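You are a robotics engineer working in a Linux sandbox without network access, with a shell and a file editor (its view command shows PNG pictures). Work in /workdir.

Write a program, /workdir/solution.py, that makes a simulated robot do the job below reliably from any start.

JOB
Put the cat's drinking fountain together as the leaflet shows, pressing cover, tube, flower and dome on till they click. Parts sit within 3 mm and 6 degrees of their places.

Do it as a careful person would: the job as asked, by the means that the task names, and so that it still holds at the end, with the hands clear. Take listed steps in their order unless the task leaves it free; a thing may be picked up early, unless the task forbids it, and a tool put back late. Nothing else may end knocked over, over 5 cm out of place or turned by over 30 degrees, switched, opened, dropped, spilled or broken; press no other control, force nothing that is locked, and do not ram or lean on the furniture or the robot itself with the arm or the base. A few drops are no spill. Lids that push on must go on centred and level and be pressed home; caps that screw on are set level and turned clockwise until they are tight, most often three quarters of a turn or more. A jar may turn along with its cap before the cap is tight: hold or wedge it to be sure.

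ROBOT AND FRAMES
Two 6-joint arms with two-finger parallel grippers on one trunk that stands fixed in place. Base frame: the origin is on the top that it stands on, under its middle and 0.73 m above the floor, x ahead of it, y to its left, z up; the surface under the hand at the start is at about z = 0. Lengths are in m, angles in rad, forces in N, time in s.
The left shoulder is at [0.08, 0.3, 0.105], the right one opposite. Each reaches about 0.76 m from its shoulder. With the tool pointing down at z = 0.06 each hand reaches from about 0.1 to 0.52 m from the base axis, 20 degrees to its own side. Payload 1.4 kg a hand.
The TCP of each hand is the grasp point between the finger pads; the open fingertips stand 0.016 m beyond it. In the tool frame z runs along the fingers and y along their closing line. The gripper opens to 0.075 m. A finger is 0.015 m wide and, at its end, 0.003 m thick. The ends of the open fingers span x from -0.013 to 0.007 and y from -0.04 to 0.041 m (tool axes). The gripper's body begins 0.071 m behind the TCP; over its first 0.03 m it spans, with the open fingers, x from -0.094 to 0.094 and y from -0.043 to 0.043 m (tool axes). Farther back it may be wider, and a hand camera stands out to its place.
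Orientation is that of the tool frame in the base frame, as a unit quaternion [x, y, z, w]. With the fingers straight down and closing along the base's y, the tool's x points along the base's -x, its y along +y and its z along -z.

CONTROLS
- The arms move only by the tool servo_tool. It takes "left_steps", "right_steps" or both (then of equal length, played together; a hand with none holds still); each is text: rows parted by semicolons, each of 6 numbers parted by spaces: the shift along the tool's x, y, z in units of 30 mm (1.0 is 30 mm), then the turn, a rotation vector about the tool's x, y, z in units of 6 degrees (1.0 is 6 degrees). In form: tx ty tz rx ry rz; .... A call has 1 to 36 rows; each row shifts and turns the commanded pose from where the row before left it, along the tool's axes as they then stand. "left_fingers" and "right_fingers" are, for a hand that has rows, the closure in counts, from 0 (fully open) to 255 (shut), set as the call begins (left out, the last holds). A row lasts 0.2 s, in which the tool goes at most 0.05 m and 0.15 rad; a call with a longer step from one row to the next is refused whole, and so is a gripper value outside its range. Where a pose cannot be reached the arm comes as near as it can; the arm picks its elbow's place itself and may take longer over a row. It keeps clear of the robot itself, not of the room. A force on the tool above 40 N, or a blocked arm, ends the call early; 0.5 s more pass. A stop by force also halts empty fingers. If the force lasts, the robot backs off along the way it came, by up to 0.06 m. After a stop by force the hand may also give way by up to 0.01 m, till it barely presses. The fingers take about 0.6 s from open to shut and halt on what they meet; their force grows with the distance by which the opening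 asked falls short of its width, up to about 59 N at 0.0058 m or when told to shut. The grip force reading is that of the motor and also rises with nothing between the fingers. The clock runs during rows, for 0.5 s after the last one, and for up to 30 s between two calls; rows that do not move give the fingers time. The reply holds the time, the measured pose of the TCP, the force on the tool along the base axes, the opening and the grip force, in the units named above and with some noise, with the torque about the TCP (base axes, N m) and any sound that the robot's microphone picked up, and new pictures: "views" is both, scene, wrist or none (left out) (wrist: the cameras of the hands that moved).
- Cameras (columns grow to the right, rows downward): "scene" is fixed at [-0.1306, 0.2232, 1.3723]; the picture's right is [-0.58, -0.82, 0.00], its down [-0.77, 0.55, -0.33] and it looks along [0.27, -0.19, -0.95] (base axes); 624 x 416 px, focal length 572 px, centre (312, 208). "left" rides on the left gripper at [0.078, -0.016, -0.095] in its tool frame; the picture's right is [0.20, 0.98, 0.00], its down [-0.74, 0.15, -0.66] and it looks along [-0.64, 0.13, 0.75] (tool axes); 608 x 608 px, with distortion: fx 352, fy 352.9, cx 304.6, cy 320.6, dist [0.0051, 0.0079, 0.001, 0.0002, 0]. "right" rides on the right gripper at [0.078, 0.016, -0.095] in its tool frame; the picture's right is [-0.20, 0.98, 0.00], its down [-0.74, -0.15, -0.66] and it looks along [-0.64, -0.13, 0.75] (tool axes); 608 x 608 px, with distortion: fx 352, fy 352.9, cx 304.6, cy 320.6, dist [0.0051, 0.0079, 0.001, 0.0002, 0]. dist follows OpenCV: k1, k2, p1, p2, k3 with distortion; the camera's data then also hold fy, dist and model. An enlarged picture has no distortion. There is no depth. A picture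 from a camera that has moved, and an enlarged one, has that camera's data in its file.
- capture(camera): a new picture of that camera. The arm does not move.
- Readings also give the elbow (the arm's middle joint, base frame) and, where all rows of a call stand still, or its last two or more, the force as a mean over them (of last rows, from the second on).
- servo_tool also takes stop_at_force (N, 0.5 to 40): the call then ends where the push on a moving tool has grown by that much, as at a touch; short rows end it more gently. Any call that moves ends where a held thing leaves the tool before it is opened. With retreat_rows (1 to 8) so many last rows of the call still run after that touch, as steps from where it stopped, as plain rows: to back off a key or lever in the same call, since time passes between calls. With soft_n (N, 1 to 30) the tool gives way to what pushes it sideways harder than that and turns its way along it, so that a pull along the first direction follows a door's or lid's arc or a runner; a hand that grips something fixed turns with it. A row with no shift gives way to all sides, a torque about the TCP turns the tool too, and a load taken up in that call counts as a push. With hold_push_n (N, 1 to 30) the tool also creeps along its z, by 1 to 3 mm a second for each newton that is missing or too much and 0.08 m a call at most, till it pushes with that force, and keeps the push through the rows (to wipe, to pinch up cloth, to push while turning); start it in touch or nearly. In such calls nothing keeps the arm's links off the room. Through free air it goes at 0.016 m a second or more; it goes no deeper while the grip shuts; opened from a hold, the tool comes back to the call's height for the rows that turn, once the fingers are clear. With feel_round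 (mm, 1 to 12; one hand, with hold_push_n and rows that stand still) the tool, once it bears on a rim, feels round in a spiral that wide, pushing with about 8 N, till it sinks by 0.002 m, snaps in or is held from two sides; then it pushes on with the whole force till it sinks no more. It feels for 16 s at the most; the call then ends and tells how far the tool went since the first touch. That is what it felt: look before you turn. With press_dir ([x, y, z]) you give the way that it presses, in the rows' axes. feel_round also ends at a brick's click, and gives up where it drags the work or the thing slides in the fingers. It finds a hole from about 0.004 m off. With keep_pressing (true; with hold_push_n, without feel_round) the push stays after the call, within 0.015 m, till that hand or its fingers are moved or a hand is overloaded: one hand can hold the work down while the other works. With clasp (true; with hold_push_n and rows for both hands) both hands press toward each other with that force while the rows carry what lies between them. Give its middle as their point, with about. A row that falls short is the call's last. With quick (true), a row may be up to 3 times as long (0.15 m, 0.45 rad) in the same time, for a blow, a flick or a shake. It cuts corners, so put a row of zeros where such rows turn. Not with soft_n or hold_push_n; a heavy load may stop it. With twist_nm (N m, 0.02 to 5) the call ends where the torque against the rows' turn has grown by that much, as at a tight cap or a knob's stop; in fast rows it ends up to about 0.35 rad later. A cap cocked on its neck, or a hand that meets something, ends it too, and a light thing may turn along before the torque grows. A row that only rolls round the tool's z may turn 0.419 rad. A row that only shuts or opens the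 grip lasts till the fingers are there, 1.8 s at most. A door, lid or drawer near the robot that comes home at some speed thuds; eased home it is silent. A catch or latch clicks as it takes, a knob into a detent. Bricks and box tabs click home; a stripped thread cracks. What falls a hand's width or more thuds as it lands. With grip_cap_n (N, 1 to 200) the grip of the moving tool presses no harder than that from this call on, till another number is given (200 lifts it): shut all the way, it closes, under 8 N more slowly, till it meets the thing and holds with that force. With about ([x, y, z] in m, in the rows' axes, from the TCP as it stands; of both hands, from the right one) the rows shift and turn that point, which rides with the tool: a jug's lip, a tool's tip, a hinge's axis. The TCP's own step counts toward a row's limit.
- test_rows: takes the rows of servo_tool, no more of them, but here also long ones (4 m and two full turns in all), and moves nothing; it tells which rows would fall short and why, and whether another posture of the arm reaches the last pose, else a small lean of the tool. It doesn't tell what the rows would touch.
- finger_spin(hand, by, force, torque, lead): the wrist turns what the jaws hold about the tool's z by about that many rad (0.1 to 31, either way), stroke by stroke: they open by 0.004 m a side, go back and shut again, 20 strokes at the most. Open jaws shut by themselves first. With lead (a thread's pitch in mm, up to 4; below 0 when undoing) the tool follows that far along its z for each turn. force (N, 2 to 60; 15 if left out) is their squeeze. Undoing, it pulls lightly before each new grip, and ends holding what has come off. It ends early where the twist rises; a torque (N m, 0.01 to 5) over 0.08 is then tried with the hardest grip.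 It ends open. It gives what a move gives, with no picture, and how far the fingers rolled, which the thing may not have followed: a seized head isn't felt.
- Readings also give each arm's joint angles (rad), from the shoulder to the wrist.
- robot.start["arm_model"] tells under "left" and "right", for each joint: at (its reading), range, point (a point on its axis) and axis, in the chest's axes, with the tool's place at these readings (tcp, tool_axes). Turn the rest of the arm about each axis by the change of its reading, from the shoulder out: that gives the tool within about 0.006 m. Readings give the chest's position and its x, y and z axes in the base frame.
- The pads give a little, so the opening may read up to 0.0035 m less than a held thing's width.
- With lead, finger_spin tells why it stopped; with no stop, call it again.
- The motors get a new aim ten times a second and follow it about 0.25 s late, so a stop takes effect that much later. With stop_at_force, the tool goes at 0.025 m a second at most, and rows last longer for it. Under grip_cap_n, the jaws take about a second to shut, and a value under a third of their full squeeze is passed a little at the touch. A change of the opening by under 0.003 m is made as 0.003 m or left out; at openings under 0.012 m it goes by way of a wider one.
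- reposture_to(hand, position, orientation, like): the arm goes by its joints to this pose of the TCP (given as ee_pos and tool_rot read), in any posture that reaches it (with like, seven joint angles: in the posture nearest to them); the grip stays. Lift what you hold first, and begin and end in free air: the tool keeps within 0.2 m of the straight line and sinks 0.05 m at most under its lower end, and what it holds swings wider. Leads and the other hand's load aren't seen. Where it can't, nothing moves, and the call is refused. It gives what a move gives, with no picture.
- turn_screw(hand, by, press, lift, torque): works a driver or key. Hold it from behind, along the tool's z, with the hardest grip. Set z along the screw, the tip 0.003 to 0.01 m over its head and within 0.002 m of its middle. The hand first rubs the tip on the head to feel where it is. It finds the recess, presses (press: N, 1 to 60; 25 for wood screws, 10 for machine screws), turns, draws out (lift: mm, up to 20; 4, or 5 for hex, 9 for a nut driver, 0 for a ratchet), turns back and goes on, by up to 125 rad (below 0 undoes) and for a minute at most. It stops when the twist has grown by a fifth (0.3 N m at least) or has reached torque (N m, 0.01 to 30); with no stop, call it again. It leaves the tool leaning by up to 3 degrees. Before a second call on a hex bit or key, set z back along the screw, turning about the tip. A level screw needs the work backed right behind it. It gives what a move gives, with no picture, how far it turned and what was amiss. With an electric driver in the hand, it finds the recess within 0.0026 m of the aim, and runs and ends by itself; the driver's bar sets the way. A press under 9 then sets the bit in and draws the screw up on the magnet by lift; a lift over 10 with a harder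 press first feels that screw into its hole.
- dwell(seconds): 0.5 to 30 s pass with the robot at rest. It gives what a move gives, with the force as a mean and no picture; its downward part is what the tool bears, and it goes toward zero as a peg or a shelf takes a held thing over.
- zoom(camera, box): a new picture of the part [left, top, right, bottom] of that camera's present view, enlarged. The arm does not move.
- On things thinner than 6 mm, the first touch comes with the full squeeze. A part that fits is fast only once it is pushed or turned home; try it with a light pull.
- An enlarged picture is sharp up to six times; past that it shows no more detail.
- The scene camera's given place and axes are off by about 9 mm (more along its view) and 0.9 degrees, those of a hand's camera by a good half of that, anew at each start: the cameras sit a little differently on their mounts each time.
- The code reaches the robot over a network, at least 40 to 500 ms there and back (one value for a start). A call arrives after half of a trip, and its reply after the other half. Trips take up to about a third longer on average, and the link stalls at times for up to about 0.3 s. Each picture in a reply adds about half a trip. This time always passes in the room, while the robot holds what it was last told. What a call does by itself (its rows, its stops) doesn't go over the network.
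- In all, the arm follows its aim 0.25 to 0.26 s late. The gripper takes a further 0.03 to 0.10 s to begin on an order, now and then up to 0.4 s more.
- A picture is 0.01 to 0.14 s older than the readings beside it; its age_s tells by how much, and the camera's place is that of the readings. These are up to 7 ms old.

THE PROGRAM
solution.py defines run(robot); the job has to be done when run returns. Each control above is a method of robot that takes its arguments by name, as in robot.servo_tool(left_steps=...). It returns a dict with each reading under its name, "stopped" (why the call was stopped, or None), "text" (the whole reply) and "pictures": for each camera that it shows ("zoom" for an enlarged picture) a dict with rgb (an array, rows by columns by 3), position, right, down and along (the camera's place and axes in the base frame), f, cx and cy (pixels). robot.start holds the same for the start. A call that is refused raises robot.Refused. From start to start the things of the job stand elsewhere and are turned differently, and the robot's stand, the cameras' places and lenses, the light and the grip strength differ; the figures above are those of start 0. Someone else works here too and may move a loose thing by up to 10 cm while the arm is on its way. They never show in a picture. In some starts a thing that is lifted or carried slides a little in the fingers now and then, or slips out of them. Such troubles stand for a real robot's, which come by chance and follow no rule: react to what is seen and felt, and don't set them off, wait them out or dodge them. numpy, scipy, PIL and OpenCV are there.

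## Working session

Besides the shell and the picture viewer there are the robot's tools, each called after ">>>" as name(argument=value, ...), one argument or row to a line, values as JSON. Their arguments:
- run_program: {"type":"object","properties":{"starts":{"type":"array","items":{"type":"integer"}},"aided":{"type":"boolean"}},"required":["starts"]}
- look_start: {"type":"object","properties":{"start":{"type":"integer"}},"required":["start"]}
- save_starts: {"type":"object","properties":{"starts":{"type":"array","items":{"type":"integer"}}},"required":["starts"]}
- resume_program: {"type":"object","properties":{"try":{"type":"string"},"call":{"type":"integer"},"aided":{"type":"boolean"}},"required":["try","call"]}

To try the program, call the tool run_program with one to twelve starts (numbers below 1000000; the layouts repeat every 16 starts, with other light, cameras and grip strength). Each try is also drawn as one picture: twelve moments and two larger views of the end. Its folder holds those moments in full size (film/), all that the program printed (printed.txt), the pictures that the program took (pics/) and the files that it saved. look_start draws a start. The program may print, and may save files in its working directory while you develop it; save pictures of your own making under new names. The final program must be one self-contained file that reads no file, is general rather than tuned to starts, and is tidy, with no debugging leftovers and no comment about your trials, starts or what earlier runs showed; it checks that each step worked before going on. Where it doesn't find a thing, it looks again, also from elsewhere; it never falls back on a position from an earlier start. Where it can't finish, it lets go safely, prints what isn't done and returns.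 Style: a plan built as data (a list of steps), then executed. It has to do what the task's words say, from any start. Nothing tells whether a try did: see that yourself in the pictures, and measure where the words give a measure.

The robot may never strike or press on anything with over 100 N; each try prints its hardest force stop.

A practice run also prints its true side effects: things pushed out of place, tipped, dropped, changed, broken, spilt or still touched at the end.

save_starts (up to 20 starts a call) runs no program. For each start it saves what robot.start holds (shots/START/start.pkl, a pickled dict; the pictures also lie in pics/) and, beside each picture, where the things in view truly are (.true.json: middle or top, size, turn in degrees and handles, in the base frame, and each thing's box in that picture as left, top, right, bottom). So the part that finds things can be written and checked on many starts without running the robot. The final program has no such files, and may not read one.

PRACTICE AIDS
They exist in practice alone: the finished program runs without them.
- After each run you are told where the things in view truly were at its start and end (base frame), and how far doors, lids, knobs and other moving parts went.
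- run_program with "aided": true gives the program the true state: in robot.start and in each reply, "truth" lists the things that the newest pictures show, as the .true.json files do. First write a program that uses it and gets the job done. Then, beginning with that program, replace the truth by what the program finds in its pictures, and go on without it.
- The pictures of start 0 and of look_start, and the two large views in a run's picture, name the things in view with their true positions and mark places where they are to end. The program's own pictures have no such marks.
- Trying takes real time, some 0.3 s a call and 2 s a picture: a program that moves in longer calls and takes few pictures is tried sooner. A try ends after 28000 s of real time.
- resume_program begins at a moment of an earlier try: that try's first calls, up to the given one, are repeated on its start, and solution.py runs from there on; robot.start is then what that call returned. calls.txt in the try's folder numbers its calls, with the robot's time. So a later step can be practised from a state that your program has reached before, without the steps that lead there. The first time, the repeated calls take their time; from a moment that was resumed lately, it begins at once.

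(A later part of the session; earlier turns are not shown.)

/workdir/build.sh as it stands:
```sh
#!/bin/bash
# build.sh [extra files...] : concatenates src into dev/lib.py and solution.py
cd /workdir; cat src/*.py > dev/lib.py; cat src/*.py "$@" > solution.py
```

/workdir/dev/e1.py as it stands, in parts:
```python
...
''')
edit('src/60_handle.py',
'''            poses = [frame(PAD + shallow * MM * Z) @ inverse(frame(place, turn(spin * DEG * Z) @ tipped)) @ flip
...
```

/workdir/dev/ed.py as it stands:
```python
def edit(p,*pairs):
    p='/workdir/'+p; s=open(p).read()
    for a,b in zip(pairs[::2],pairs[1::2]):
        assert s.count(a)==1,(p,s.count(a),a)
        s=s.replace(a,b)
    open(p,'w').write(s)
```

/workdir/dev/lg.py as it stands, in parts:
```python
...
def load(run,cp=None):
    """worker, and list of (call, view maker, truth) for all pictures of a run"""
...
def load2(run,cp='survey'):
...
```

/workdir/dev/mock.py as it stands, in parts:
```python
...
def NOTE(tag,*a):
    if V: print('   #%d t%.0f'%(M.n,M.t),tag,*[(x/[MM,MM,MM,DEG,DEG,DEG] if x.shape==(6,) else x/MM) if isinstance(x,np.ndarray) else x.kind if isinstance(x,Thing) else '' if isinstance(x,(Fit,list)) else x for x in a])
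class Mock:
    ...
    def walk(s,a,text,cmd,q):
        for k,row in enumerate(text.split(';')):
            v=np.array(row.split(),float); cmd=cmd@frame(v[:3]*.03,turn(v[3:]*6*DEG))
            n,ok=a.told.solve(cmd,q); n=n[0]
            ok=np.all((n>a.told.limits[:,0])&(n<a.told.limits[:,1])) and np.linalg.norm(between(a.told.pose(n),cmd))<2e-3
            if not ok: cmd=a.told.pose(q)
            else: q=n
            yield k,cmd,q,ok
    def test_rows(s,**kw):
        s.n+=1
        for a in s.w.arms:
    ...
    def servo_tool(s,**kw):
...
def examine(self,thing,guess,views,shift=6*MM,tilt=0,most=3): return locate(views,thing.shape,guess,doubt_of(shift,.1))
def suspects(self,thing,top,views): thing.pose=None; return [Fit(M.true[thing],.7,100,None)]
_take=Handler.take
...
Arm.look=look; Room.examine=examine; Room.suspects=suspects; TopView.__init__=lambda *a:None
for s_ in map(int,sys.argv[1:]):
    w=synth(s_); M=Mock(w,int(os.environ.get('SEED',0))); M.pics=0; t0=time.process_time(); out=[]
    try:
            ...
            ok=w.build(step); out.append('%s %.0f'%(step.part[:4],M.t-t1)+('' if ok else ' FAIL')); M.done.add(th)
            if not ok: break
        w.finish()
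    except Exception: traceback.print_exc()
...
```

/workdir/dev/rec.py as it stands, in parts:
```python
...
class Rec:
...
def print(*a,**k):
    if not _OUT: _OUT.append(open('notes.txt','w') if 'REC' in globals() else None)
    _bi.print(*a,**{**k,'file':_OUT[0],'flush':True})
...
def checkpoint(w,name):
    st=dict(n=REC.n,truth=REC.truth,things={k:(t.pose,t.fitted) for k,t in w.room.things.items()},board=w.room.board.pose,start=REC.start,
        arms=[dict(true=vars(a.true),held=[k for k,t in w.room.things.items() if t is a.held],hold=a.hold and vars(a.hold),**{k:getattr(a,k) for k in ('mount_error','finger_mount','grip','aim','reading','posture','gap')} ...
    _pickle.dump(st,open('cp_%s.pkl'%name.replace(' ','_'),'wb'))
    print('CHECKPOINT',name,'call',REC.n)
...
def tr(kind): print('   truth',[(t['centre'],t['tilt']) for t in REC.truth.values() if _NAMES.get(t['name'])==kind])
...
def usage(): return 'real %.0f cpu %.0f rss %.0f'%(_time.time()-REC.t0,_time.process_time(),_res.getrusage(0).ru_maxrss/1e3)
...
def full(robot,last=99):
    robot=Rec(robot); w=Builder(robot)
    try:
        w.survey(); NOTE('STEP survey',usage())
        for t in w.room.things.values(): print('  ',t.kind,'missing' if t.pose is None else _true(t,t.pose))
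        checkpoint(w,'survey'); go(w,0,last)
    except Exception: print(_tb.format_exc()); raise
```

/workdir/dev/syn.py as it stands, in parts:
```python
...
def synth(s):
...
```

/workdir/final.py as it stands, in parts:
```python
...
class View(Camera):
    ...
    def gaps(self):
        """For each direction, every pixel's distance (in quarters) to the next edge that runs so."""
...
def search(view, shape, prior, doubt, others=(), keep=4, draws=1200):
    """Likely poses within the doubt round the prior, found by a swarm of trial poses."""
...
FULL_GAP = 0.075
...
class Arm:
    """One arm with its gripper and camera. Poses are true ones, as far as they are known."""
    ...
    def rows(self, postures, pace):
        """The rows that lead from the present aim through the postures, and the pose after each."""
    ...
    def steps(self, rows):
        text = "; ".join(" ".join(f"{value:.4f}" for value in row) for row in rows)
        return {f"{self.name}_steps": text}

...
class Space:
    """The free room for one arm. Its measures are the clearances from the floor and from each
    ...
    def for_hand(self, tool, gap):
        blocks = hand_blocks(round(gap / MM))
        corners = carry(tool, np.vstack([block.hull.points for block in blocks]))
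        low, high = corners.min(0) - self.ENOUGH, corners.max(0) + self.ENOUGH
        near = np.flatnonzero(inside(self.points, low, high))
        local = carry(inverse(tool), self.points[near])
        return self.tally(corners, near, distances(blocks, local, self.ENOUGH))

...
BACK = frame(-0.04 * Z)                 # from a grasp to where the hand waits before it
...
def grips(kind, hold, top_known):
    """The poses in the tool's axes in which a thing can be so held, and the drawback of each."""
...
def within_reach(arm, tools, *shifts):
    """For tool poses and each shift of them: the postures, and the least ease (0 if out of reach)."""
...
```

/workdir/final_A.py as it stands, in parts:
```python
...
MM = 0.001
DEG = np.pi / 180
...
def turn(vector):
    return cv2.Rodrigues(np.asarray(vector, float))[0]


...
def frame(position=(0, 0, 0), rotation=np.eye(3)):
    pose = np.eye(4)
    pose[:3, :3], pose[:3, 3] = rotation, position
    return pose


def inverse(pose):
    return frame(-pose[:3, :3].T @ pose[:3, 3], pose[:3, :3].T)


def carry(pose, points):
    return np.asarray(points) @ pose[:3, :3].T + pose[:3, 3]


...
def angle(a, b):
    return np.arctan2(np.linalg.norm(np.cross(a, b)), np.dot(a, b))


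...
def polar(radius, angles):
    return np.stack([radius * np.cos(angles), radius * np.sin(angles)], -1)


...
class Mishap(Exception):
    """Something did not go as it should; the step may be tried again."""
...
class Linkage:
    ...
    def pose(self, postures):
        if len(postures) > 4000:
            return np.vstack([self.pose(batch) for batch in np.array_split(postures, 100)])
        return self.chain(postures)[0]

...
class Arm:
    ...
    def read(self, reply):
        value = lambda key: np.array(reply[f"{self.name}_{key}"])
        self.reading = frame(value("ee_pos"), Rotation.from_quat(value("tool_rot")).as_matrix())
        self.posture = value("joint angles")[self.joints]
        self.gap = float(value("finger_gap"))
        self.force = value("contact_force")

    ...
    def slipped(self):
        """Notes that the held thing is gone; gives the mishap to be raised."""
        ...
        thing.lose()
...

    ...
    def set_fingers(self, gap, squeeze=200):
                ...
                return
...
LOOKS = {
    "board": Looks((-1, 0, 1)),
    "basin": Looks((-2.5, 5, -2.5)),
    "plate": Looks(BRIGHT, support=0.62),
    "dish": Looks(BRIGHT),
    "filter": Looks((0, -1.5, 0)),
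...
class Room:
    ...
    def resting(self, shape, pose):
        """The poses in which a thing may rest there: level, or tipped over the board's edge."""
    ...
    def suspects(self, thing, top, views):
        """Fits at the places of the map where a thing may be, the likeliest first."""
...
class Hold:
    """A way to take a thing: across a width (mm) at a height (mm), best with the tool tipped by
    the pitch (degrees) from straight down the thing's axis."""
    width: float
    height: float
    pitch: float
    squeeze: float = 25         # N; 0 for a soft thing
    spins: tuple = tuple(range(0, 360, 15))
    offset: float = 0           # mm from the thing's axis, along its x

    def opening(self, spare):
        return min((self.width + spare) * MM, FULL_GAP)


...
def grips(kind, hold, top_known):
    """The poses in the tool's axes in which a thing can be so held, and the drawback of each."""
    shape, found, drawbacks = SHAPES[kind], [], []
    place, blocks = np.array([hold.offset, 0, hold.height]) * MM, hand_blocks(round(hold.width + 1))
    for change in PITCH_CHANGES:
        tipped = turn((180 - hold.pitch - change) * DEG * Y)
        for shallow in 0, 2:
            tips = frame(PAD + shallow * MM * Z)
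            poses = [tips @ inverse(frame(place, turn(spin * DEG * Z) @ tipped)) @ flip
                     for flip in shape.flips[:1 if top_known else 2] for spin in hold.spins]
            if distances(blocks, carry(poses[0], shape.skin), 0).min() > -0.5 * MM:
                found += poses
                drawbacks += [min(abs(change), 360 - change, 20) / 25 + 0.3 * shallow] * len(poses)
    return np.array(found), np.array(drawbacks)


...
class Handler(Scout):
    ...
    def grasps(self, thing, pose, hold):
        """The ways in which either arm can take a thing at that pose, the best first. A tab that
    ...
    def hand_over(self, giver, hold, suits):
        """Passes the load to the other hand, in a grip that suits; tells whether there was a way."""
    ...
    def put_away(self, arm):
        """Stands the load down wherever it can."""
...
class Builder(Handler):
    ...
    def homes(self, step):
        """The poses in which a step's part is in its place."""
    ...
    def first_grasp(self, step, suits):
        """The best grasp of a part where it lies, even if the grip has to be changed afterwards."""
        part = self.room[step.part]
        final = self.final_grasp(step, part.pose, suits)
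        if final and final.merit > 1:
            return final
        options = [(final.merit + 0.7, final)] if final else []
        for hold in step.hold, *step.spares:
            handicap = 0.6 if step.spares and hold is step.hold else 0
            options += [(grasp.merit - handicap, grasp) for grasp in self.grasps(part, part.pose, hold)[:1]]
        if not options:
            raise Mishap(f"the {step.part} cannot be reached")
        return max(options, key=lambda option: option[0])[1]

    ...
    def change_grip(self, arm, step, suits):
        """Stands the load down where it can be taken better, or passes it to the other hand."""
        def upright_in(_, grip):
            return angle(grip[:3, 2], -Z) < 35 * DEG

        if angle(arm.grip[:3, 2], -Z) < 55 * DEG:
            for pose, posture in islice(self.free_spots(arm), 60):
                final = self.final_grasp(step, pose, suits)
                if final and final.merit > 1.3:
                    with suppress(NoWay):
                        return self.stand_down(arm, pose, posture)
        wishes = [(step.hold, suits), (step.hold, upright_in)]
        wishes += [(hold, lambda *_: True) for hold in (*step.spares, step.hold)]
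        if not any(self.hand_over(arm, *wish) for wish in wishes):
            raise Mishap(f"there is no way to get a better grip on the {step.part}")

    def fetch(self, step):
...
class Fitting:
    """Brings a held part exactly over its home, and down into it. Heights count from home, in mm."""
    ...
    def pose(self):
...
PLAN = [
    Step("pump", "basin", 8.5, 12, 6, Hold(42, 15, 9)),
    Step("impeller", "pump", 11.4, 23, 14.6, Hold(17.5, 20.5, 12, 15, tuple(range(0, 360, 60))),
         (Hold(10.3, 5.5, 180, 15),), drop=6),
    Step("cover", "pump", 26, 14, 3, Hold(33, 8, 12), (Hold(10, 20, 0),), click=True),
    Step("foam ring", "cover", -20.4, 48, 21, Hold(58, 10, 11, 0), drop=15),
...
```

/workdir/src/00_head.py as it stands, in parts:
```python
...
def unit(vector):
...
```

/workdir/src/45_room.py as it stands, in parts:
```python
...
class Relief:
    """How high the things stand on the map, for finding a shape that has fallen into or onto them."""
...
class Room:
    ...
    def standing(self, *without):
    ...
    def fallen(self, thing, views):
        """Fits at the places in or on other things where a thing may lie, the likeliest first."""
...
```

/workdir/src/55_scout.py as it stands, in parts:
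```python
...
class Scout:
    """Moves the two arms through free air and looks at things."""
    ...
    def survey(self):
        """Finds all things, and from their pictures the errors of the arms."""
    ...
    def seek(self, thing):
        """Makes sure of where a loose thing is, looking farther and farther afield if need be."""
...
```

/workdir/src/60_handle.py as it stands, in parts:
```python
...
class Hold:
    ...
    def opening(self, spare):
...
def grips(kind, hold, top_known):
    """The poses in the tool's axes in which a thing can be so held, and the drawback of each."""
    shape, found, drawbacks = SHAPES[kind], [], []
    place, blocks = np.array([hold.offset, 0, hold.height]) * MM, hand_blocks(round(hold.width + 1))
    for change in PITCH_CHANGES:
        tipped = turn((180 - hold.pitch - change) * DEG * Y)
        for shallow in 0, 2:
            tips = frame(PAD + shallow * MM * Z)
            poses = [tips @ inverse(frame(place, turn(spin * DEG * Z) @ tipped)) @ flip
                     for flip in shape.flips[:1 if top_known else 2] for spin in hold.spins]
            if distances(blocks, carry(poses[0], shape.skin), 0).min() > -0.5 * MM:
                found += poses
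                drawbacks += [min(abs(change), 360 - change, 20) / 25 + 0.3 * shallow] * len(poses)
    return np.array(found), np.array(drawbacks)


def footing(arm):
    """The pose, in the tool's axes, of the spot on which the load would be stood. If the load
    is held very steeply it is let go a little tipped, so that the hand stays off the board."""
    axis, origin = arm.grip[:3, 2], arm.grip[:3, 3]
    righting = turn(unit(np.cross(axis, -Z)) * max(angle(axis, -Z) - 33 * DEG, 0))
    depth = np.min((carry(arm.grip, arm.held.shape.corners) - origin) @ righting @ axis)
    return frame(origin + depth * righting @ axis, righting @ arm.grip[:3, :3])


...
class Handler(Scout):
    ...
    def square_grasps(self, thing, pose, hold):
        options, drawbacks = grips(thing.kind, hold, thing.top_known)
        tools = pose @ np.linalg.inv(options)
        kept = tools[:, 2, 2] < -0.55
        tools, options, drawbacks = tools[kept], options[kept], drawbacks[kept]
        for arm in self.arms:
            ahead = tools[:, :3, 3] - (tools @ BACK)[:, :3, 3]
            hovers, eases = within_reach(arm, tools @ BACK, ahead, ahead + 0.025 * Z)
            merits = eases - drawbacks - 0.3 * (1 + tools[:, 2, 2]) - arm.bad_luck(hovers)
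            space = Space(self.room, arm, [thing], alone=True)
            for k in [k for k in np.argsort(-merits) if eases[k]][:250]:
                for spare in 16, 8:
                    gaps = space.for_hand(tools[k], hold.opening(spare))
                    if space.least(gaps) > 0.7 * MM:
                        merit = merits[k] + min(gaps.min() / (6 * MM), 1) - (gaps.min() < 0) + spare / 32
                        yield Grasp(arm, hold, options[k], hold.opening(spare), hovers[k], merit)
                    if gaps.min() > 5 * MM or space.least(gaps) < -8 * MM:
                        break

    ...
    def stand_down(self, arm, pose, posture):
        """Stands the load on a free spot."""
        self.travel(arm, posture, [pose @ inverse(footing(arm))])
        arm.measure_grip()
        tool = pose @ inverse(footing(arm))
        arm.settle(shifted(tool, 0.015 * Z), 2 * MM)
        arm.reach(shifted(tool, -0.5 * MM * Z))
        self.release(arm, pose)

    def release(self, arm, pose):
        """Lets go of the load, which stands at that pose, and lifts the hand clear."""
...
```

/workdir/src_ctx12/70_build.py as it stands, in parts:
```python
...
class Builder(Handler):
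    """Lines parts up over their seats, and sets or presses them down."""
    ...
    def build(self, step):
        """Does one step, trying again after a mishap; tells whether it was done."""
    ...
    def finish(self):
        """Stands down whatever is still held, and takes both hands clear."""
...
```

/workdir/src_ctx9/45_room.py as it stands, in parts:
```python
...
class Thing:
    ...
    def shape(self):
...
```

```bash
cd /workdir && ./build.sh && cp final_A.py solution.py && cd dev && python - <<'EOF'
s=open('mock.py').read()
s=s.replace("def suspects(self,thing,top,views):","def suspects(self,thing,top,views,relief=None):")
s=s.replace("for s_ in map(int,sys.argv[1:]):","""_arrive=Fitting.arrive
def arrive(self):
    _arrive(self); t=self.part; a=self.arm
    if os.environ.get('DROP') and self.step.stays and t not in M.dropped and t.kind in os.environ['DROP']:
        M.dropped.add(t); room=M.w.room; r=M.rng; rel=Relief(room,t.shape)
        lo,hi={'pump':(0,52),'impeller':(40,64),'cover':(45,58),'foam ring':(40,48),'tube':(42,55),'dish':(20,110),'plate':(20,110),'filter':(30,70)}.get(t.kind,(30,70))
        u=r.uniform(0,6.28); p=room.basin.pose[:3,3]+np.r_[polar(r.uniform(lo,hi)*MM,u),0]; lean={'impeller':80,'tube':90}.get(t.kind,r.choice(LOOKS[t.kind].leans) if t.kind!='foam ring' else 0)
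        R=turn(Z*(u+np.pi/2 if t.kind=='tube' else u+r.normal()*.4 if t.kind=='filter' else r.uniform(0,6.28)))@turn(Y*lean*DEG)
        P=rel.resting(t.shape,frame(p-R[:,2]*t.shape.height/2,R))[0]; M.true[t]=P; M.has[a]=None
        print('   DROP',t.kind,(carry(P,Z*t.shape.height/2)-room.basin.pose[:3,3])/MM,'tilt %.0f'%(angle(P[:3,2],Z)/DEG),flush=True)
        a.set_fingers(0); raise a.slipped() if a.held else Mishap('x')
Fitting.arrive=arrive
if os.environ.get('DROP'):
    for l in LOOKS.values(): l.support=min(l.support,.65)
    ATTEMPTS=3
for s_ in map(int,sys.argv[1:]):""")
s=s.replace("M.pics=0;","M.pics=0; M.dropped=set();")
s=s.replace("            if not ok: break\n","            if not ok:\n                if not os.environ.get('DROP'): break\n                for a in w.arms: a.held=None; M.has[a]=None\n                th.pose=M.true[th]=w.homes(step)[0]; th.fitted=True\n")
s=s.replace("Mock(w,int(os.environ.get('SEED',0)))","Mock(w,int(os.environ.get('SEED',0))+s_)")
open('mock.py','w').write(s)
EOF
(DROP="pump impeller cover foam ring tube" LAST=5 H1=1 timeout 500 python mock.py 0 1 2 4 > /tmp/m1.txt 2>&1 & DROP="dish filter plate flower dome" FIRST=5 H1=1 timeout 500 python mock.py 0 1 2 4 > /tmp/m2.txt 2>&1; wait); cut -c1-200 /tmp/m1.txt /tmp/m2.txt
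```

```text
   DROP pump [-11.8   1.6  26.2] tilt 164
pump: the pump has slipped out of the fingers
   DROP impeller [-46.8 -24.6  17.3] tilt 80
impeller: the impeller has slipped out of the fingers
   DROP cover [-53.2  12.   20.9] tilt 0
cover: the cover has slipped out of the fingers
   DROP foam ring [16.4 37.  35.8] tilt 45
foam ring: the foam ring has slipped out of the fingers
   DROP tube [-26.1 -36.2  16.8] tilt 90
tube: the tube has slipped out of the fingers
tube: the tube cannot be reached
tube: the tube cannot be reached
0 pump 189 impe 173 cove 159 foam 194 tube 352 FAIL | t1080 n626 pics175 cpu85 (np.float64(-0.0024), 'foam ring', 361) 
   DROP pump [13.7  0.5 31.8] tilt 106
pump: the pump has slipped out of the fingers
   DROP impeller [43.5 -7.3 17.1] tilt 80
impeller: the impeller has slipped out of the fingers
impeller: the impeller cannot be reached
impeller: the impeller cannot be reached
   DROP cover [-41.   18.6  20.7] tilt 180
cover: the cover has slipped out of the fingers
   DROP foam ring [  7.1 -45.7  31.6] tilt 29
foam ring: the foam ring has slipped out of the fingers
   DROP tube [-47.1 -26.9  16.9] tilt 90
tube: the tube has slipped out of the fingers
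1 pump 178 impe 105 FAIL cove 272 foam 170 tube 635 | t1369 n797 pics217 cpu107 (np.float64(-0.0032), 'pump', 31) 
   DROP pump [ 2.5 -5.1 25.4] tilt 166
pump: the pump has slipped out of the fingers
   DROP impeller [-7.2 50.9 16.8] tilt 73
impeller: the impeller has slipped out of the fingers
impeller: there is no way to get a better grip on the impeller
impeller: there is no way to get a better grip on the impeller
   DROP cover [57.2  0.8 20.9] tilt 0
cover: the cover has slipped out of the fingers
   DROP foam ring [-44.1 -14.3  33.3] tilt 35
foam ring: the foam ring has slipped out of the fingers
   DROP tube [19.5 41.9 16.8] tilt 90
tube: the tube has slipped out of the fingers
tube: the tube cannot be reached
tube: the tube cannot be reached
2 pump 188 impe 125 FAIL cove 202 foam 177 tube 372 FAIL | t1073 n638 pics175 cpu116 (np.float64(-0.0034), 'basin', 359) 
   DROP pump [21.8 28.6 26. ] tilt 10
pump: the pump has slipped out of the fingers
   DROP impeller [-20.8  52.7  17.2] tilt 80
impeller: the impeller has slipped out of the fingers
impeller: the impeller cannot be reached
impeller: the impeller cannot be reached
   DROP cover [-23.  -45.2  20.7] tilt 180
cover: the cover has slipped out of the fingers
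   DROP foam ring [-22.5  41.   34.1] tilt 38
foam ring: the foam ring has slipped out of the fingers
   DROP tube [-32.4 -31.8  16.8] tilt 90
tube: the tube has slipped out of the fingers
tube: the tube cannot be reached
tube: the tube cannot be reached
4 pump 141 impe 117 FAIL cove 195 foam 211 tube 358 FAIL | t1036 n609 pics171 cpu90 (np.float64(-0.0025), 'tube', 548) 
   DROP dish [66.4 58.7 85.9] tilt 30
dish: the dish has slipped out of the fingers
   DROP filter [-13.  -55.7  81.5] tilt 16
first filter: the filter has slipped out of the fingers
   DROP filter [-33.2  15.3  79.8] tilt 14
second filter: the filter has slipped out of the fingers
   DROP plate [-17.2  57.6  91.8] tilt 22
plate: the plate has slipped out of the fingers
   DROP flower [-23.9 -18.9  95.2] tilt 160
flower: the flower has slipped out of the fingers
   DROP dome [-21.9  35.5 109.1] tilt 59
dome: the dome has slipped out of the fingers
0 dish 152 firs 149 seco 139 plat 150 flow 192 dome 153 | t944 n574 pics167 cpu63 (np.float64(-0.0016), 'filter', 110) [('d', 175, 23, 297), ('d', -119, 19, 298), ('d', 170, 27, 324), ('d', -119, 19, 
   DROP dish [ 13.9 -23.9 110.6] tilt 20
dish: the dish has slipped out of the fingers
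   DROP filter [-6.5 51.9 85. ] tilt 10
first filter: the filter has slipped out of the fingers
   DROP filter [-15.1 -36.5  79.2] tilt 10
second filter: the filter has slipped out of the fingers
   DROP plate [ 55.1 -14.2  92.3] tilt 22
plate: the plate has slipped out of the fingers
   DROP flower [58.  -2.5 92.3] tilt 180
flower: the flower has slipped out of the fingers
   DROP dome [-17.4 -32.6 121. ] tilt 41
dome: the dome has slipped out of the fingers
1 dish 154 firs 150 seco 134 plat 135 flow 196 dome 221 | t1000 n605 pics173 cpu58 (np.float64(-0.0073), 'dish', 42) [('d', -92, 24, 334), ('d', -162, 18, 303), ('d', 101, 21, 284), ('d', 170, 22, 275
   DROP dish [98.4  6.5 80. ] tilt 43
dish: the dish has slipped out of the fingers
dish: there is no way to get a better grip on the dish
dish: there is no way to get a better grip on the dish
   DROP filter [ 35.5  18.9 101.7] tilt 29
first filter: the filter has slipped out of the fingers
   DROP filter [35.2 45.8 86. ] tilt 0
second filter: the filter has slipped out of the fingers
   DROP plate [-11.8  71.6  87.1] tilt 22
plate: the plate has slipped out of the fingers
   DROP flower [-31.7   5.6  98.4] tilt 22
flower: the flower has slipped out of the fingers
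   DROP dome [-15.7 -47.1  88.2] tilt 180
dome: the dome has slipped out of the fingers
2 dish 137 FAIL firs 183 seco 194 plat 169 flow 149 dome 183 | t1023 n613 pics174 cpu70 (np.float64(-0.0017), 'filter', 172) [('d', -84, 27, 330), ('d', -165, 12, 326), ('p', 77, 31, 315), ('p', 152, 
   DROP dish [ 38.6  17.1 106.6] tilt 20
dish: the dish has slipped out of the fingers
   DROP filter [45.1  7.2 80.5] tilt 7
first filter: the filter has slipped out of the fingers
   DROP filter [33.  48.1 86. ] tilt 0
second filter: the filter has slipped out of the fingers
   DROP plate [ 57.8 -57.   82.4] tilt 30
plate: the plate has slipped out of the fingers
   DROP flower [-31.6 -21.   92.3] tilt 180
flower: the flower has slipped out of the fingers
   DROP dome [53.  26.  88.2] tilt 180
dome: the dome has slipped out of the fingers
4 dish 149 firs 193 seco 144 plat 137 flow 198 dome 201 | t1030 n623 pics175 cpu75 (np.float64(-0.0028), 'dish', 42) [('d', 175, 23, 297), ('d', -119, 19, 298), ('d', -84, 27, 330), ('d', -144, 20, 32
```

```bash
cd /workdir && cd dev && cat > e4.py <<'EOF'
from ed import edit
import os; os.chdir('/workdir')
edit('src/60_handle.py',
'''    offset: float = 0           # mm from the thing's axis, along its x
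''','''    offset: float = 0           # mm from the thing's axis, along its x
    roll: float = 0             # degrees; at 90 the fingers close on the thing's two ends
''',
'''        tipped = turn((180 - hold.pitch - change) * DEG * Y)
''','''        tipped = turn(hold.roll * DEG * X) @ turn((180 - hold.pitch - change) * DEG * Y)
''')
edit('src/70_build.py',
'''        if not options:
            raise Mishap(f"the {step.part} cannot be reached")
''','''        if step.spares and not options:
            length = part.shape.height / MM
            for roll in 90, 75, 105:
                by_ends = Hold(length, length / 2, 0, 15, (0,), roll=roll)
                options += [(grasp.merit, grasp) for grasp in self.grasps(part, part.pose, by_ends)[:1]]
        if not options:
            raise Mishap(f"the {step.part} cannot be reached")
''',
'''        if not any(self.hand_over(arm, *wish) for wish in wishes):
            raise Mishap(f"there is no way to get a better grip on the {step.part}")
''','''        if arm.hold.roll or not any(self.hand_over(arm, *wish) for wish in wishes):
            self.put_away(arm)
''')
EOF
python e4.py; cd .. && ./build.sh && cp final_A.py solution.py && cd dev && cat > t81.py <<'EOF'
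from syn import *
import lib
r=np.random.default_rng(0)
for name,first,lean,lo,hi in ('impeller',1,80,36,66),('tube',4,90,40,62),('cover',2,90,42,62):
    w=synth(0); room=w.room
    for st in PLAN[:first]: th=room[st.part]; th.pose=w.homes(st)[0]; th.fitted=True
    step=PLAN[first]; t=room[name]; t.pose=None; rel=Relief(room,t.shape); res=[]
    while len(res)<30:
        u=r.uniform(0,6.28); rad=r.uniform(lo,hi); p=room.basin.pose[:3,3]+np.r_[polar(rad*MM,u),0]; yaw=r.uniform(0,6.28)
        R=turn(Z*yaw)@turn(Y*lean*DEG); P=rel.resting(t.shape,frame(p-R[:,2]*t.shape.height/2,R))[0]
        if carry(P,t.shape.skin)[:,2].min()>.0185 or carry(P,t.shape.skin)[:,2].max()>.0185+2*t.shape.radius+.004: continue
        pts=carry(inverse(room.basin.pose)@P,t.shape.skin); rr=np.hypot(*pts[:,:2].T)
        if rr.max()>.077 or rr.min()<(.029 if name=='tube' else .026): continue
        t.pose=P; L=t.shape.height/MM
        a=any(w.grasps(t,P,h) for h in (step.hold,*step.spares)); b=[bool(w.grasps(t,P,Hold(L,L/2,0,15,s,roll=roll))) for roll,s in ((90,(0,)),(90,(0,5,10)),(75,(0,)),(105,(0,)))]
        res.append([a,*[a or x for x in b],a or b[0] or b[2] or b[3]])
    sys.stdout.write('%s %s\n'%(name,np.mean(res,0))); sys.stdout.flush()
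EOF
timeout 550 python t81.py
```

```text
impeller [0.5 0.6 0.6 0.5 0.5 0.6]Traceback (most recent call last):
    m, n = a.shape[-2:]
    ^^^^
ValueError: not enough values to unpack (expected 2, got 1)

During handling of the above exception, another exception occurred:

Traceback (most recent call last):
  File "/workdir/dev/t81.py", line 15, in <module>
    a=any(w.grasps(t,P,h) for h in (step.hold,*step.spares)); b=[bool(w.grasps(t,P,Hold(L,L/2,0,15,s,roll=roll))) for roll,s in ((90,(0,)),(90,(0,5,10)),(75,(0,)),(105,(0,)))]
                                                                      ~~~~~~~~^^^^^^^^^^^^^^^^^^^^^^^^^^^^^^^^^^
  File "/workdir/dev/lib.py", line 1984, in grasps
    found = list(self.square_grasps(thing, pose, hold))
  File "/workdir/dev/lib.py", line 1994, in square_grasps
    tools = pose @ np.linalg.inv(options)
                   ~~~~~~~~~~~~~^^^^^^^^^
numpy.linalg.LinAlgError: 1-dimensional array given. Array must be at least two-dimensional
```

```bash
cd /workdir/dev && python - <<'EOF'
s=open('t81.py').read()
s=s.replace("((90,(0,)),(90,(0,5,10)),(75,(0,)),(105,(0,)))","((90,(0,)),(90,(0,5,10)))").replace("res.append([a,*[a or x for x in b],a or b[0] or b[2] or b[3]])","res.append([a,*[a or x for x in b]])\n        if not any(res[-1]): m=carry(inverse(room.basin.pose)@P,Z*t.shape.height/2); q=t.middle-room.basin.pose[:3,3]; sys.stdout.write('  r %.0f at %.0f axis to radial %.0f z %.1f\\n'%(np.hypot(*m[:2])/MM,np.arctan2(q[1],q[0])/DEG,angle(q*[1,1,0],P[:3,2]*[1,1,0])/DEG,m[2]/MM))")
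open('t81.py','w').write(s)
EOF
timeout 550 python t81.py
```

```text
  r 44 at -131 axis to radial 146 z 16.6
  r 61 at -24 axis to radial 25 z 16.9
  r 62 at 63 axis to radial 132 z 16.8
  r 49 at 108 axis to radial 97 z 16.7
  r 47 at -139 axis to radial 137 z 16.7
  r 57 at -7 axis to radial 119 z 17.3
  r 52 at -100 axis to radial 148 z 17.2
  r 61 at 30 axis to radial 107 z 16.8
  r 42 at 146 axis to radial 113 z 17.1
  r 52 at 179 axis to radial 104 z 16.8
  r 58 at 149 axis to radial 106 z 16.8
  r 39 at -25 axis to radial 73 z 16.6
impeller [0.5 0.6 0.6]
  r 51 at -87 axis to radial 62 z 17.0
  r 46 at -158 axis to radial 115 z 16.9
  r 47 at -2 axis to radial 68 z 16.9
  r 51 at 26 axis to radial 118 z 17.0
  r 51 at 166 axis to radial 118 z 17.0
  r 51 at -69 axis to radial 65 z 17.0
  r 49 at 130 axis to radial 64 z 16.9
  r 49 at -56 axis to radial 49 z 17.1
  r 51 at -10 axis to radial 79 z 16.9
  r 42 at -155 axis to radial 65 z 16.9
  r 50 at 27 axis to radial 128 z 17.0
  r 50 at -89 axis to radial 59 z 17.0
  r 48 at -117 axis to radial 124 z 17.0
  r 48 at -36 axis to radial 122 z 17.0
  r 50 at 39 axis to radial 103 z 16.9
  r 42 at -91 axis to radial 116 z 16.9
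  r 46 at -4 axis to radial 58 z 17.0
  r 53 at 62 axis to radial 77 z 16.9
tube [0.1 0.4 0.4]
  r 50 at -23 axis to radial 82 z 25.2
  r 60 at -44 axis to radial 62 z 25.2
  r 53 at 27 axis to radial 42 z 25.2
  r 54 at 130 axis to radial 60 z 25.2
  r 52 at 4 axis to radial 61 z 25.2
  r 60 at -10 axis to radial 4 z 25.2
  r 46 at -176 axis to radial 96 z 25.2
cover [0.7 0.8 0.8]
```

```bash
cd /workdir && cd dev && cat > e5.py <<'EOF'
from ed import edit
import os; os.chdir('/workdir')
edit('src/70_build.py',
'''            length = part.shape.height / MM
            for roll in 90, 75, 105:
                by_ends = Hold(length, length / 2, 0, 15, (0,), roll=roll)
                options += [(grasp.merit, grasp) for grasp in self.grasps(part, part.pose, by_ends)[:1]]
''','''            by_ends = Hold(part.shape.height / MM, part.shape.height / MM / 2, 0, 15, (0,), roll=90)
            options = [(grasp.merit, grasp) for grasp in self.grasps(part, part.pose, by_ends)]
''')
edit('src/60_handle.py','''    return np.array(found), np.array(drawbacks)
''','''    return np.reshape(found, (-1, 4, 4)), np.array(drawbacks)
''')
EOF
python e5.py; cat > x8.py <<'EOF'
DROPS={172:'pump* impeller* cover* foam* tube*',173:'pump* impeller* cover* foam* tube*',174:'pump* impeller* cover* foam* tube*',175:'pump impeller* cover* foam* tube*',
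 176:'pump* cover* foam* tube dish*',177:'pump cover tube dish* first* second* plate*',178:'pump cover tube dish* first second* plate*',179:'pump cover tube dish first* plate flower* dome*',
 180:'pump cover tube dish second* plate* flower dome*',181:'pump impeller* cover tube dish* first* plate*',182:'pump cover tube plate* flower* dome*',183:'pump cover* foam* tube plate* flower* dome*'}
def run(robot):
    global ATTEMPTS
    ATTEMPTS=4
    m=re.search(r'start(\d+)',_os.getcwd()); rng=np.random.default_rng()
    s=int(m[1]) if m and int(m[1]) in DROPS else int(rng.choice(list(DROPS)))
    robot=Rec(robot); w=Builder(robot); cap(8000); print('PLAN',s,_os.getcwd(),DROPS[s]); want={x.strip('*'):x.endswith('*') for x in DROPS[s].split()}
    state_={'r':None}; _follow=Arm.follow; _arrive=Fitting.arrive; done=set(); out=[]
    def follow(self,postures):
        if state_['r'] is None or not self.held or len(postures)<5: return _follow(self,postures)
        r,state_['r']=state_['r'],None; postures=np.array(postures)
        mids=np.array([carry(T@self.grip,Z*self.held.shape.height/2) for T in self.true.pose(postures)])
        d=np.linalg.norm((mids-w.room.basin.middle)[:,:2],axis=1); k=max(int(np.argmax(d<max(r,d.min()+.002)))-1,1)
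        _follow(self,postures[:k]); rows,poses=self.rows([*postures[k:k+2]],.04); self.aim=poses[-1]
        rep=robot.servo_tool(**self.steps(rows),**{self.name+'_fingers':int(np.clip(255*(1-self.hold.opening(7)/FULL_GAP),0,255))})
        for a in self,self.other: a.read(rep)
        NOTE('DROP',self.held.kind,mids[k+1]-w.room.basin.pose[:3,3]); e=self.slipped(); self.set_fingers(0); raise e
    def arrive(self):
        n=self.step.part.split()[0]
        if want.get(n) and n not in done:
            done.add(n); state_['r']=rng.uniform(*{'dish':(.03,.15),'plate':(.03,.15),'first':(.045,.11),'second':(.045,.11)}.get(n,(.02,.085)))
        return _arrive(self)
    Arm.follow=follow; Fitting.arrive=arrive
    def find_top(self,stand,probe): t=self.room[stand.part]; self.seek(t); t.top_known=True
    Builder.find_top=find_top
    try:
        w.survey(); NOTE('STEP survey',usage()); checkpoint(w,'survey')
        _tour=Scout.tour; tours=[0]
        def tour(self):
            tours[0]+=1
            if tours[0]>1: raise Mishap('no more tours')
            return _tour(self)
        Scout.tour=tour
        for step in PLAN:
            n=step.part.split()[0]
            if n not in want: continue
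            if n=='flower': step=replace(step,click=False)
            tours[0]=1 if want[n] else 0
            ok=w.build(step); NOTE('STEP',step.part,ok,usage()); tr(w.room[step.part].kind); checkpoint(w,step.part)
            out.append(n+'*'*want[n]+('' if ok else ' FAIL'))
            if not ok:
                if step.part not in('impeller','foam ring','first filter','second filter'): break
                w.finish()
    except SystemExit: print('TIME UP'); out.append('TIME')
    except Exception: print(_tb.format_exc()); out.append('EXC')
    _bi.print('ENDED',s,out,usage())
EOF
cd .. && ./build.sh dev/rec.py dev/x8.py && cd dev && (DROP="impeller tube" LAST=5 H1=1 timeout 500 python mock.py 0 2 > /tmp/m1.txt 2>&1 & cat > t82.py <<'EOF'
from lg import *
cv2.setNumThreads(1)
w,out,R=load2('042_start144'); ns=[n for n in out if n<pickle.load(open('/workdir/runs/042_start144/cp_survey.pkl','rb'))['n']][4:10]
views=[out[n][0]() for n in ns]
for name in 'impeller','dish','first filter','flower':
    t=w.room[name]; P=t.pose; t0=time.process_time(); fits=w.room.fallen(t,views); t.pose=P
    sys.stdout.write('%s %.0fs %s\n'%(name,time.process_time()-t0,[(round(f.support,2),(f.pose[:3,3]-P[:3,3]).round(3)) for f in fits]))
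EOF
timeout 500 python t82.py; timeout 200 python t61.py 042_start144; wait); cut -c1-200 /tmp/m1.txt
```

```text
impeller 39s [(np.float64(0.46), array([-0.1, -0.2, -0. ]))]
dish 6s [(np.float64(0.86), array([ 0.,  0., -0.]))]
first filter 8s [(np.float64(0.51), array([ 0., -0.,  0.])), (np.float64(0.49), array([ 0.3, -0.3, -0. ])), (np.float64(0.41), array([ 0.4,  0.1, -0. ])), (np.float64(0.41), array([ 0.4, -0.5, -0. ]))]
flower 30s [(np.float64(0.49), array([ 0.1, -0.6, -0. ]))]
042_start144 True 24 views 78s peg [222.3 -75.1] []
   DROP impeller [37.8 32.3 16.7] tilt 73
impeller: the impeller has slipped out of the fingers
impeller: the impeller cannot be reached
impeller: the impeller cannot be reached
   DROP tube [-37.  -33.2  16.9] tilt 90
tube: the tube has slipped out of the fingers
tube: there is no place for the tube
tube: there is no place for the tube
0 pump 56 impe 121 FAIL cove 84 foam 60 tube 395 FAIL | t732 n425 pics117 cpu65 (np.float64(-0.0033), 'basin', 407) 
   DROP impeller [24.  37.2 16.7] tilt 74
impeller: the impeller has slipped out of the fingers
impeller: the impeller cannot be reached
impeller: the impeller cannot be reached
   DROP tube [-42.    2.1  16.8] tilt 90
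tube: the tube has slipped out of the fingers
tube: there is no place for the tube
tube: there is no place for the tube
2 pump 64 impe 107 FAIL cove 86 foam 65 tube 379 FAIL | t716 n426 pics117 cpu54 (np.float64(-0.0024), 'tube', 357) 
```

```bash
cd /workdir && cd dev && cat > e6.py <<'EOF'
from ed import edit
import os; os.chdir('/workdir')
edit('src/60_handle.py',
'''    is held very steeply it is let go a little tipped, so that the hand stays off the board."""
    axis, origin = arm.grip[:3, 2], arm.grip[:3, 3]
    righting = turn(unit(np.cross(axis, -Z)) * max(angle(axis, -Z) - 33 * DEG, 0))
''','''    is held very steeply it is let go a little tipped, so that the hand stays off the board;
    if it is held by its ends it is laid flat."""
    axis, origin, lean = arm.grip[:3, 2], arm.grip[:3, 3], 0 if arm.hold.roll else 33 * DEG
    righting = turn(unit(np.cross(axis, -Z)) * max(angle(axis, -Z) - lean, 0))
''',
'''        self.release(arm, pose)

''','''        self.release(arm, tool @ arm.grip if arm.hold.roll else pose)

''')
EOF
python e6.py; cd .. && ./build.sh dev/rec.py dev/x8.py && cd dev && (DROP="impeller tube" LAST=5 H1=1 timeout 500 python mock.py 0 3 > /tmp/m1.txt 2>&1 & DROP="impeller tube" LAST=5 H1=1 timeout 500 python mock.py 2 5 > /tmp/m2.txt 2>&1; wait); cut -c1-200 /tmp/m1.txt /tmp/m2.txt
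```

```text
   DROP impeller [37.8 32.3 16.7] tilt 73
impeller: the impeller has slipped out of the fingers
impeller: the impeller cannot be reached
impeller: the impeller cannot be reached
   DROP tube [-37.  -33.2  16.9] tilt 90
tube: the tube has slipped out of the fingers
0 pump 56 impe 121 FAIL cove 84 foam 60 tube 717 | t1047 n615 pics164 cpu90 (np.float64(-0.0033), 'basin', 407) 
missing flower
   DROP impeller [-56.9  25.   17.3] tilt 80
impeller: the impeller has slipped out of the fingers
impeller: the impeller cannot be reached
impeller: the impeller cannot be reached
   DROP tube [-20.8 -44.4  16.9] tilt 90
tube: the tube has slipped out of the fingers
3 pump 64 impe 137 FAIL cove 83 foam 62 tube 655 | t1010 n612 pics164 cpu71 (np.float64(-0.0024), 'tube', 579) 
   DROP impeller [24.  37.2 16.7] tilt 74
impeller: the impeller has slipped out of the fingers
impeller: the impeller cannot be reached
impeller: the impeller cannot be reached
   DROP tube [-42.    2.1  16.8] tilt 90
tube: the tube has slipped out of the fingers
2 pump 64 impe 107 FAIL cove 86 foam 65 tube 683 | t1015 n616 pics164 cpu75 (np.float64(-0.0025), 'tube', 581) 
   DROP impeller [-47.6  32.7  17.3] tilt 80
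impeller: the impeller has slipped out of the fingers
   DROP tube [41.5 16.3 16.8] tilt 90
tube: the tube has slipped out of the fingers
5 pump 59 impe 205 cove 71 foam 65 tube 634 | t1044 n648 pics175 cpu74 (np.float64(-0.0024), 'tube', 281) 
```

```bash
cd /workdir/dev && cat > t83.py <<'EOF'
from syn import *
r=np.random.default_rng(0)
w=synth(0); room=w.room; th=room['pump']; th.pose=w.homes(PLAN[0])[0]; th.fitted=True
step=PLAN[1]; t=room['impeller']; t.pose=None; rel=Relief(room,t.shape); n=0
names=['floor','col','foot','foot','trunk']+[x.kind for x in room.standing(t)]+['fence']
while n<14:
    u=r.uniform(0,6.28); rad=r.uniform(36,66); p=room.basin.pose[:3,3]+np.r_[polar(rad*MM,u),0]; yaw=r.uniform(0,6.28)
    R=turn(Z*yaw)@turn(Y*80*DEG); P=rel.resting(t.shape,frame(p-R[:,2]*t.shape.height/2,R))[0]
    pts=carry(inverse(room.basin.pose)@P,t.shape.skin); rr=np.hypot(*pts[:,:2].T)
    if pts[:,2].min()>.0095 or rr.max()>.077 or rr.min()<.026: continue
    t.pose=P; L=t.shape.height/MM; holds=(step.hold,*step.spares,Hold(L,L/2,0,15,(0,),roll=90))
    if any(w.grasps(t,P,h) for h in holds): continue
    n+=1; q=t.middle-room.basin.pose[:3,3]; o='r %.0f at %.0f rel %.0f:'%(np.hypot(*q[:2])/MM,np.arctan2(q[1],q[0])/DEG,angle(q*[1,1,0],P[:3,2]*[1,1,0])/DEG)
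    for h in holds:
        opts,dr=grips(t.kind,h,False); tools=P@np.linalg.inv(opts); tools=tools[tools[:,2,2]<-.55]; best=(-99,''); free=-99
        for a in w.arms:
            ahead=tools[:,:3,3]-(tools@BACK)[:,:3,3]; hv,e=within_reach(a,tools@BACK,ahead,ahead+.025*Z); sp=Space(room,a,[t],alone=True)
            for k in range(len(tools)):
                g=sp.for_hand(tools[k],h.opening(8)); free=max(free,g.min()/MM)
                if e[k]: best=max(best,(round(g.min()/MM,1),names[g.argmin()]))
        o+=' | %s any %.1f'%(best,free)
    sys.stdout.write(o.replace('np.float64','')+'\n')
EOF
timeout 550 python t83.py
```

```text
r 44 at -131 rel 146: | ((-0.6), 'pump') any -0.6 | ((-7.3), 'basin') any -7.3 | ((-9.4), 'basin') any -9.4
r 61 at -24 rel 25: | ((-6.5), 'basin') any -2.5 | ((-23.9), 'floor') any 2.4 | ((-6.0), 'basin') any -6.0
r 62 at 63 rel 132: | ((-6.0), 'basin') any -1.6 | ((-5.9), 'fence') any -5.9 | ((-26.9), 'basin') any -7.1
r 49 at 108 rel 97: | ((-0.5), 'basin') any -0.2 | ((-4.4), 'basin') any -4.4 | ((-1.3), 'basin') any -1.3
r 47 at -139 rel 137: | ((-0.5), 'pump') any -0.5 | ((-9.8), 'basin') any -7.5 | ((-10.3), 'basin') any -9.0
r 57 at -7 rel 119: | ((-2.5), 'basin') any -2.5 | ((-5.3), 'basin') any -5.3 | ((-18.1), 'basin') any -6.5
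r 52 at -100 rel 148: | ((0.2), 'pump') any 0.2 | ((-7.1), 'basin') any -7.1 | ((-7.2), 'basin') any -7.2
r 61 at 30 rel 107: | ((-8.8), 'basin') any -7.2 | ((-6.6), 'basin') any -6.6 | ((-22.6), 'basin') any -9.9
r 42 at 146 rel 113: | ((0.0), 'pump') any 0.0 | ((-4.7), 'basin') any -0.9 | ((-1.5), 'pump') any -1.5
r 52 at 179 rel 104: | ((0.5), 'basin') any 0.5 | ((-7.1), 'basin') any -5.6 | ((-10.2), 'basin') any -10.2
r 58 at 149 rel 106: | ((-5.8), 'basin') any -5.8 | ((-6.6), 'basin') any -6.6 | ((-8.9), 'floor') any -8.9
r 39 at -25 rel 73: | ((0.3), 'pump') any 0.3 | ((-3.1), 'pump') any -0.9 | (-99, '') any 0.8
r 49 at -166 rel 141: | ((-1.1), 'pump') any -1.1 | ((-6.5), 'basin') any -6.1 | ((-7.2), 'basin') any -7.2
r 58 at 15 rel 154: | ((-0.9), 'pump') any 1.6 | ((-7.7), 'basin') any -7.7 | (-99, '') any -6.1
```

```bash
cd /workdir && cd dev && cat > e7.py <<'EOF'
from ed import edit
import os; os.chdir('/workdir')
edit('src/60_handle.py',
'''                for spare in 16, 8:
''','''                for spare, ease_of_aim in (16, 0.5), (8, 0.25), (4, -1.5):
''',
'''(gaps.min() < 0) + spare / 32
''','''(gaps.min() < 0) + ease_of_aim
''')
EOF
python e7.py; cd .. && ./build.sh dev/rec.py dev/x8.py && cd dev && sed -i 's/,(90,(0,5,10)))/,)/; /if not any(res/d' t81.py && timeout 550 python t81.py
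```

```text
impeller [0.7 0.7]
tube [0.8 0.9]
cover [0.8 0.9]
```

```bash
cd /workdir && ./build.sh dev/rec.py dev/x8.py; python -c "import ast;ast.parse(open('solution.py').read())"
```

```text
(no output)
```

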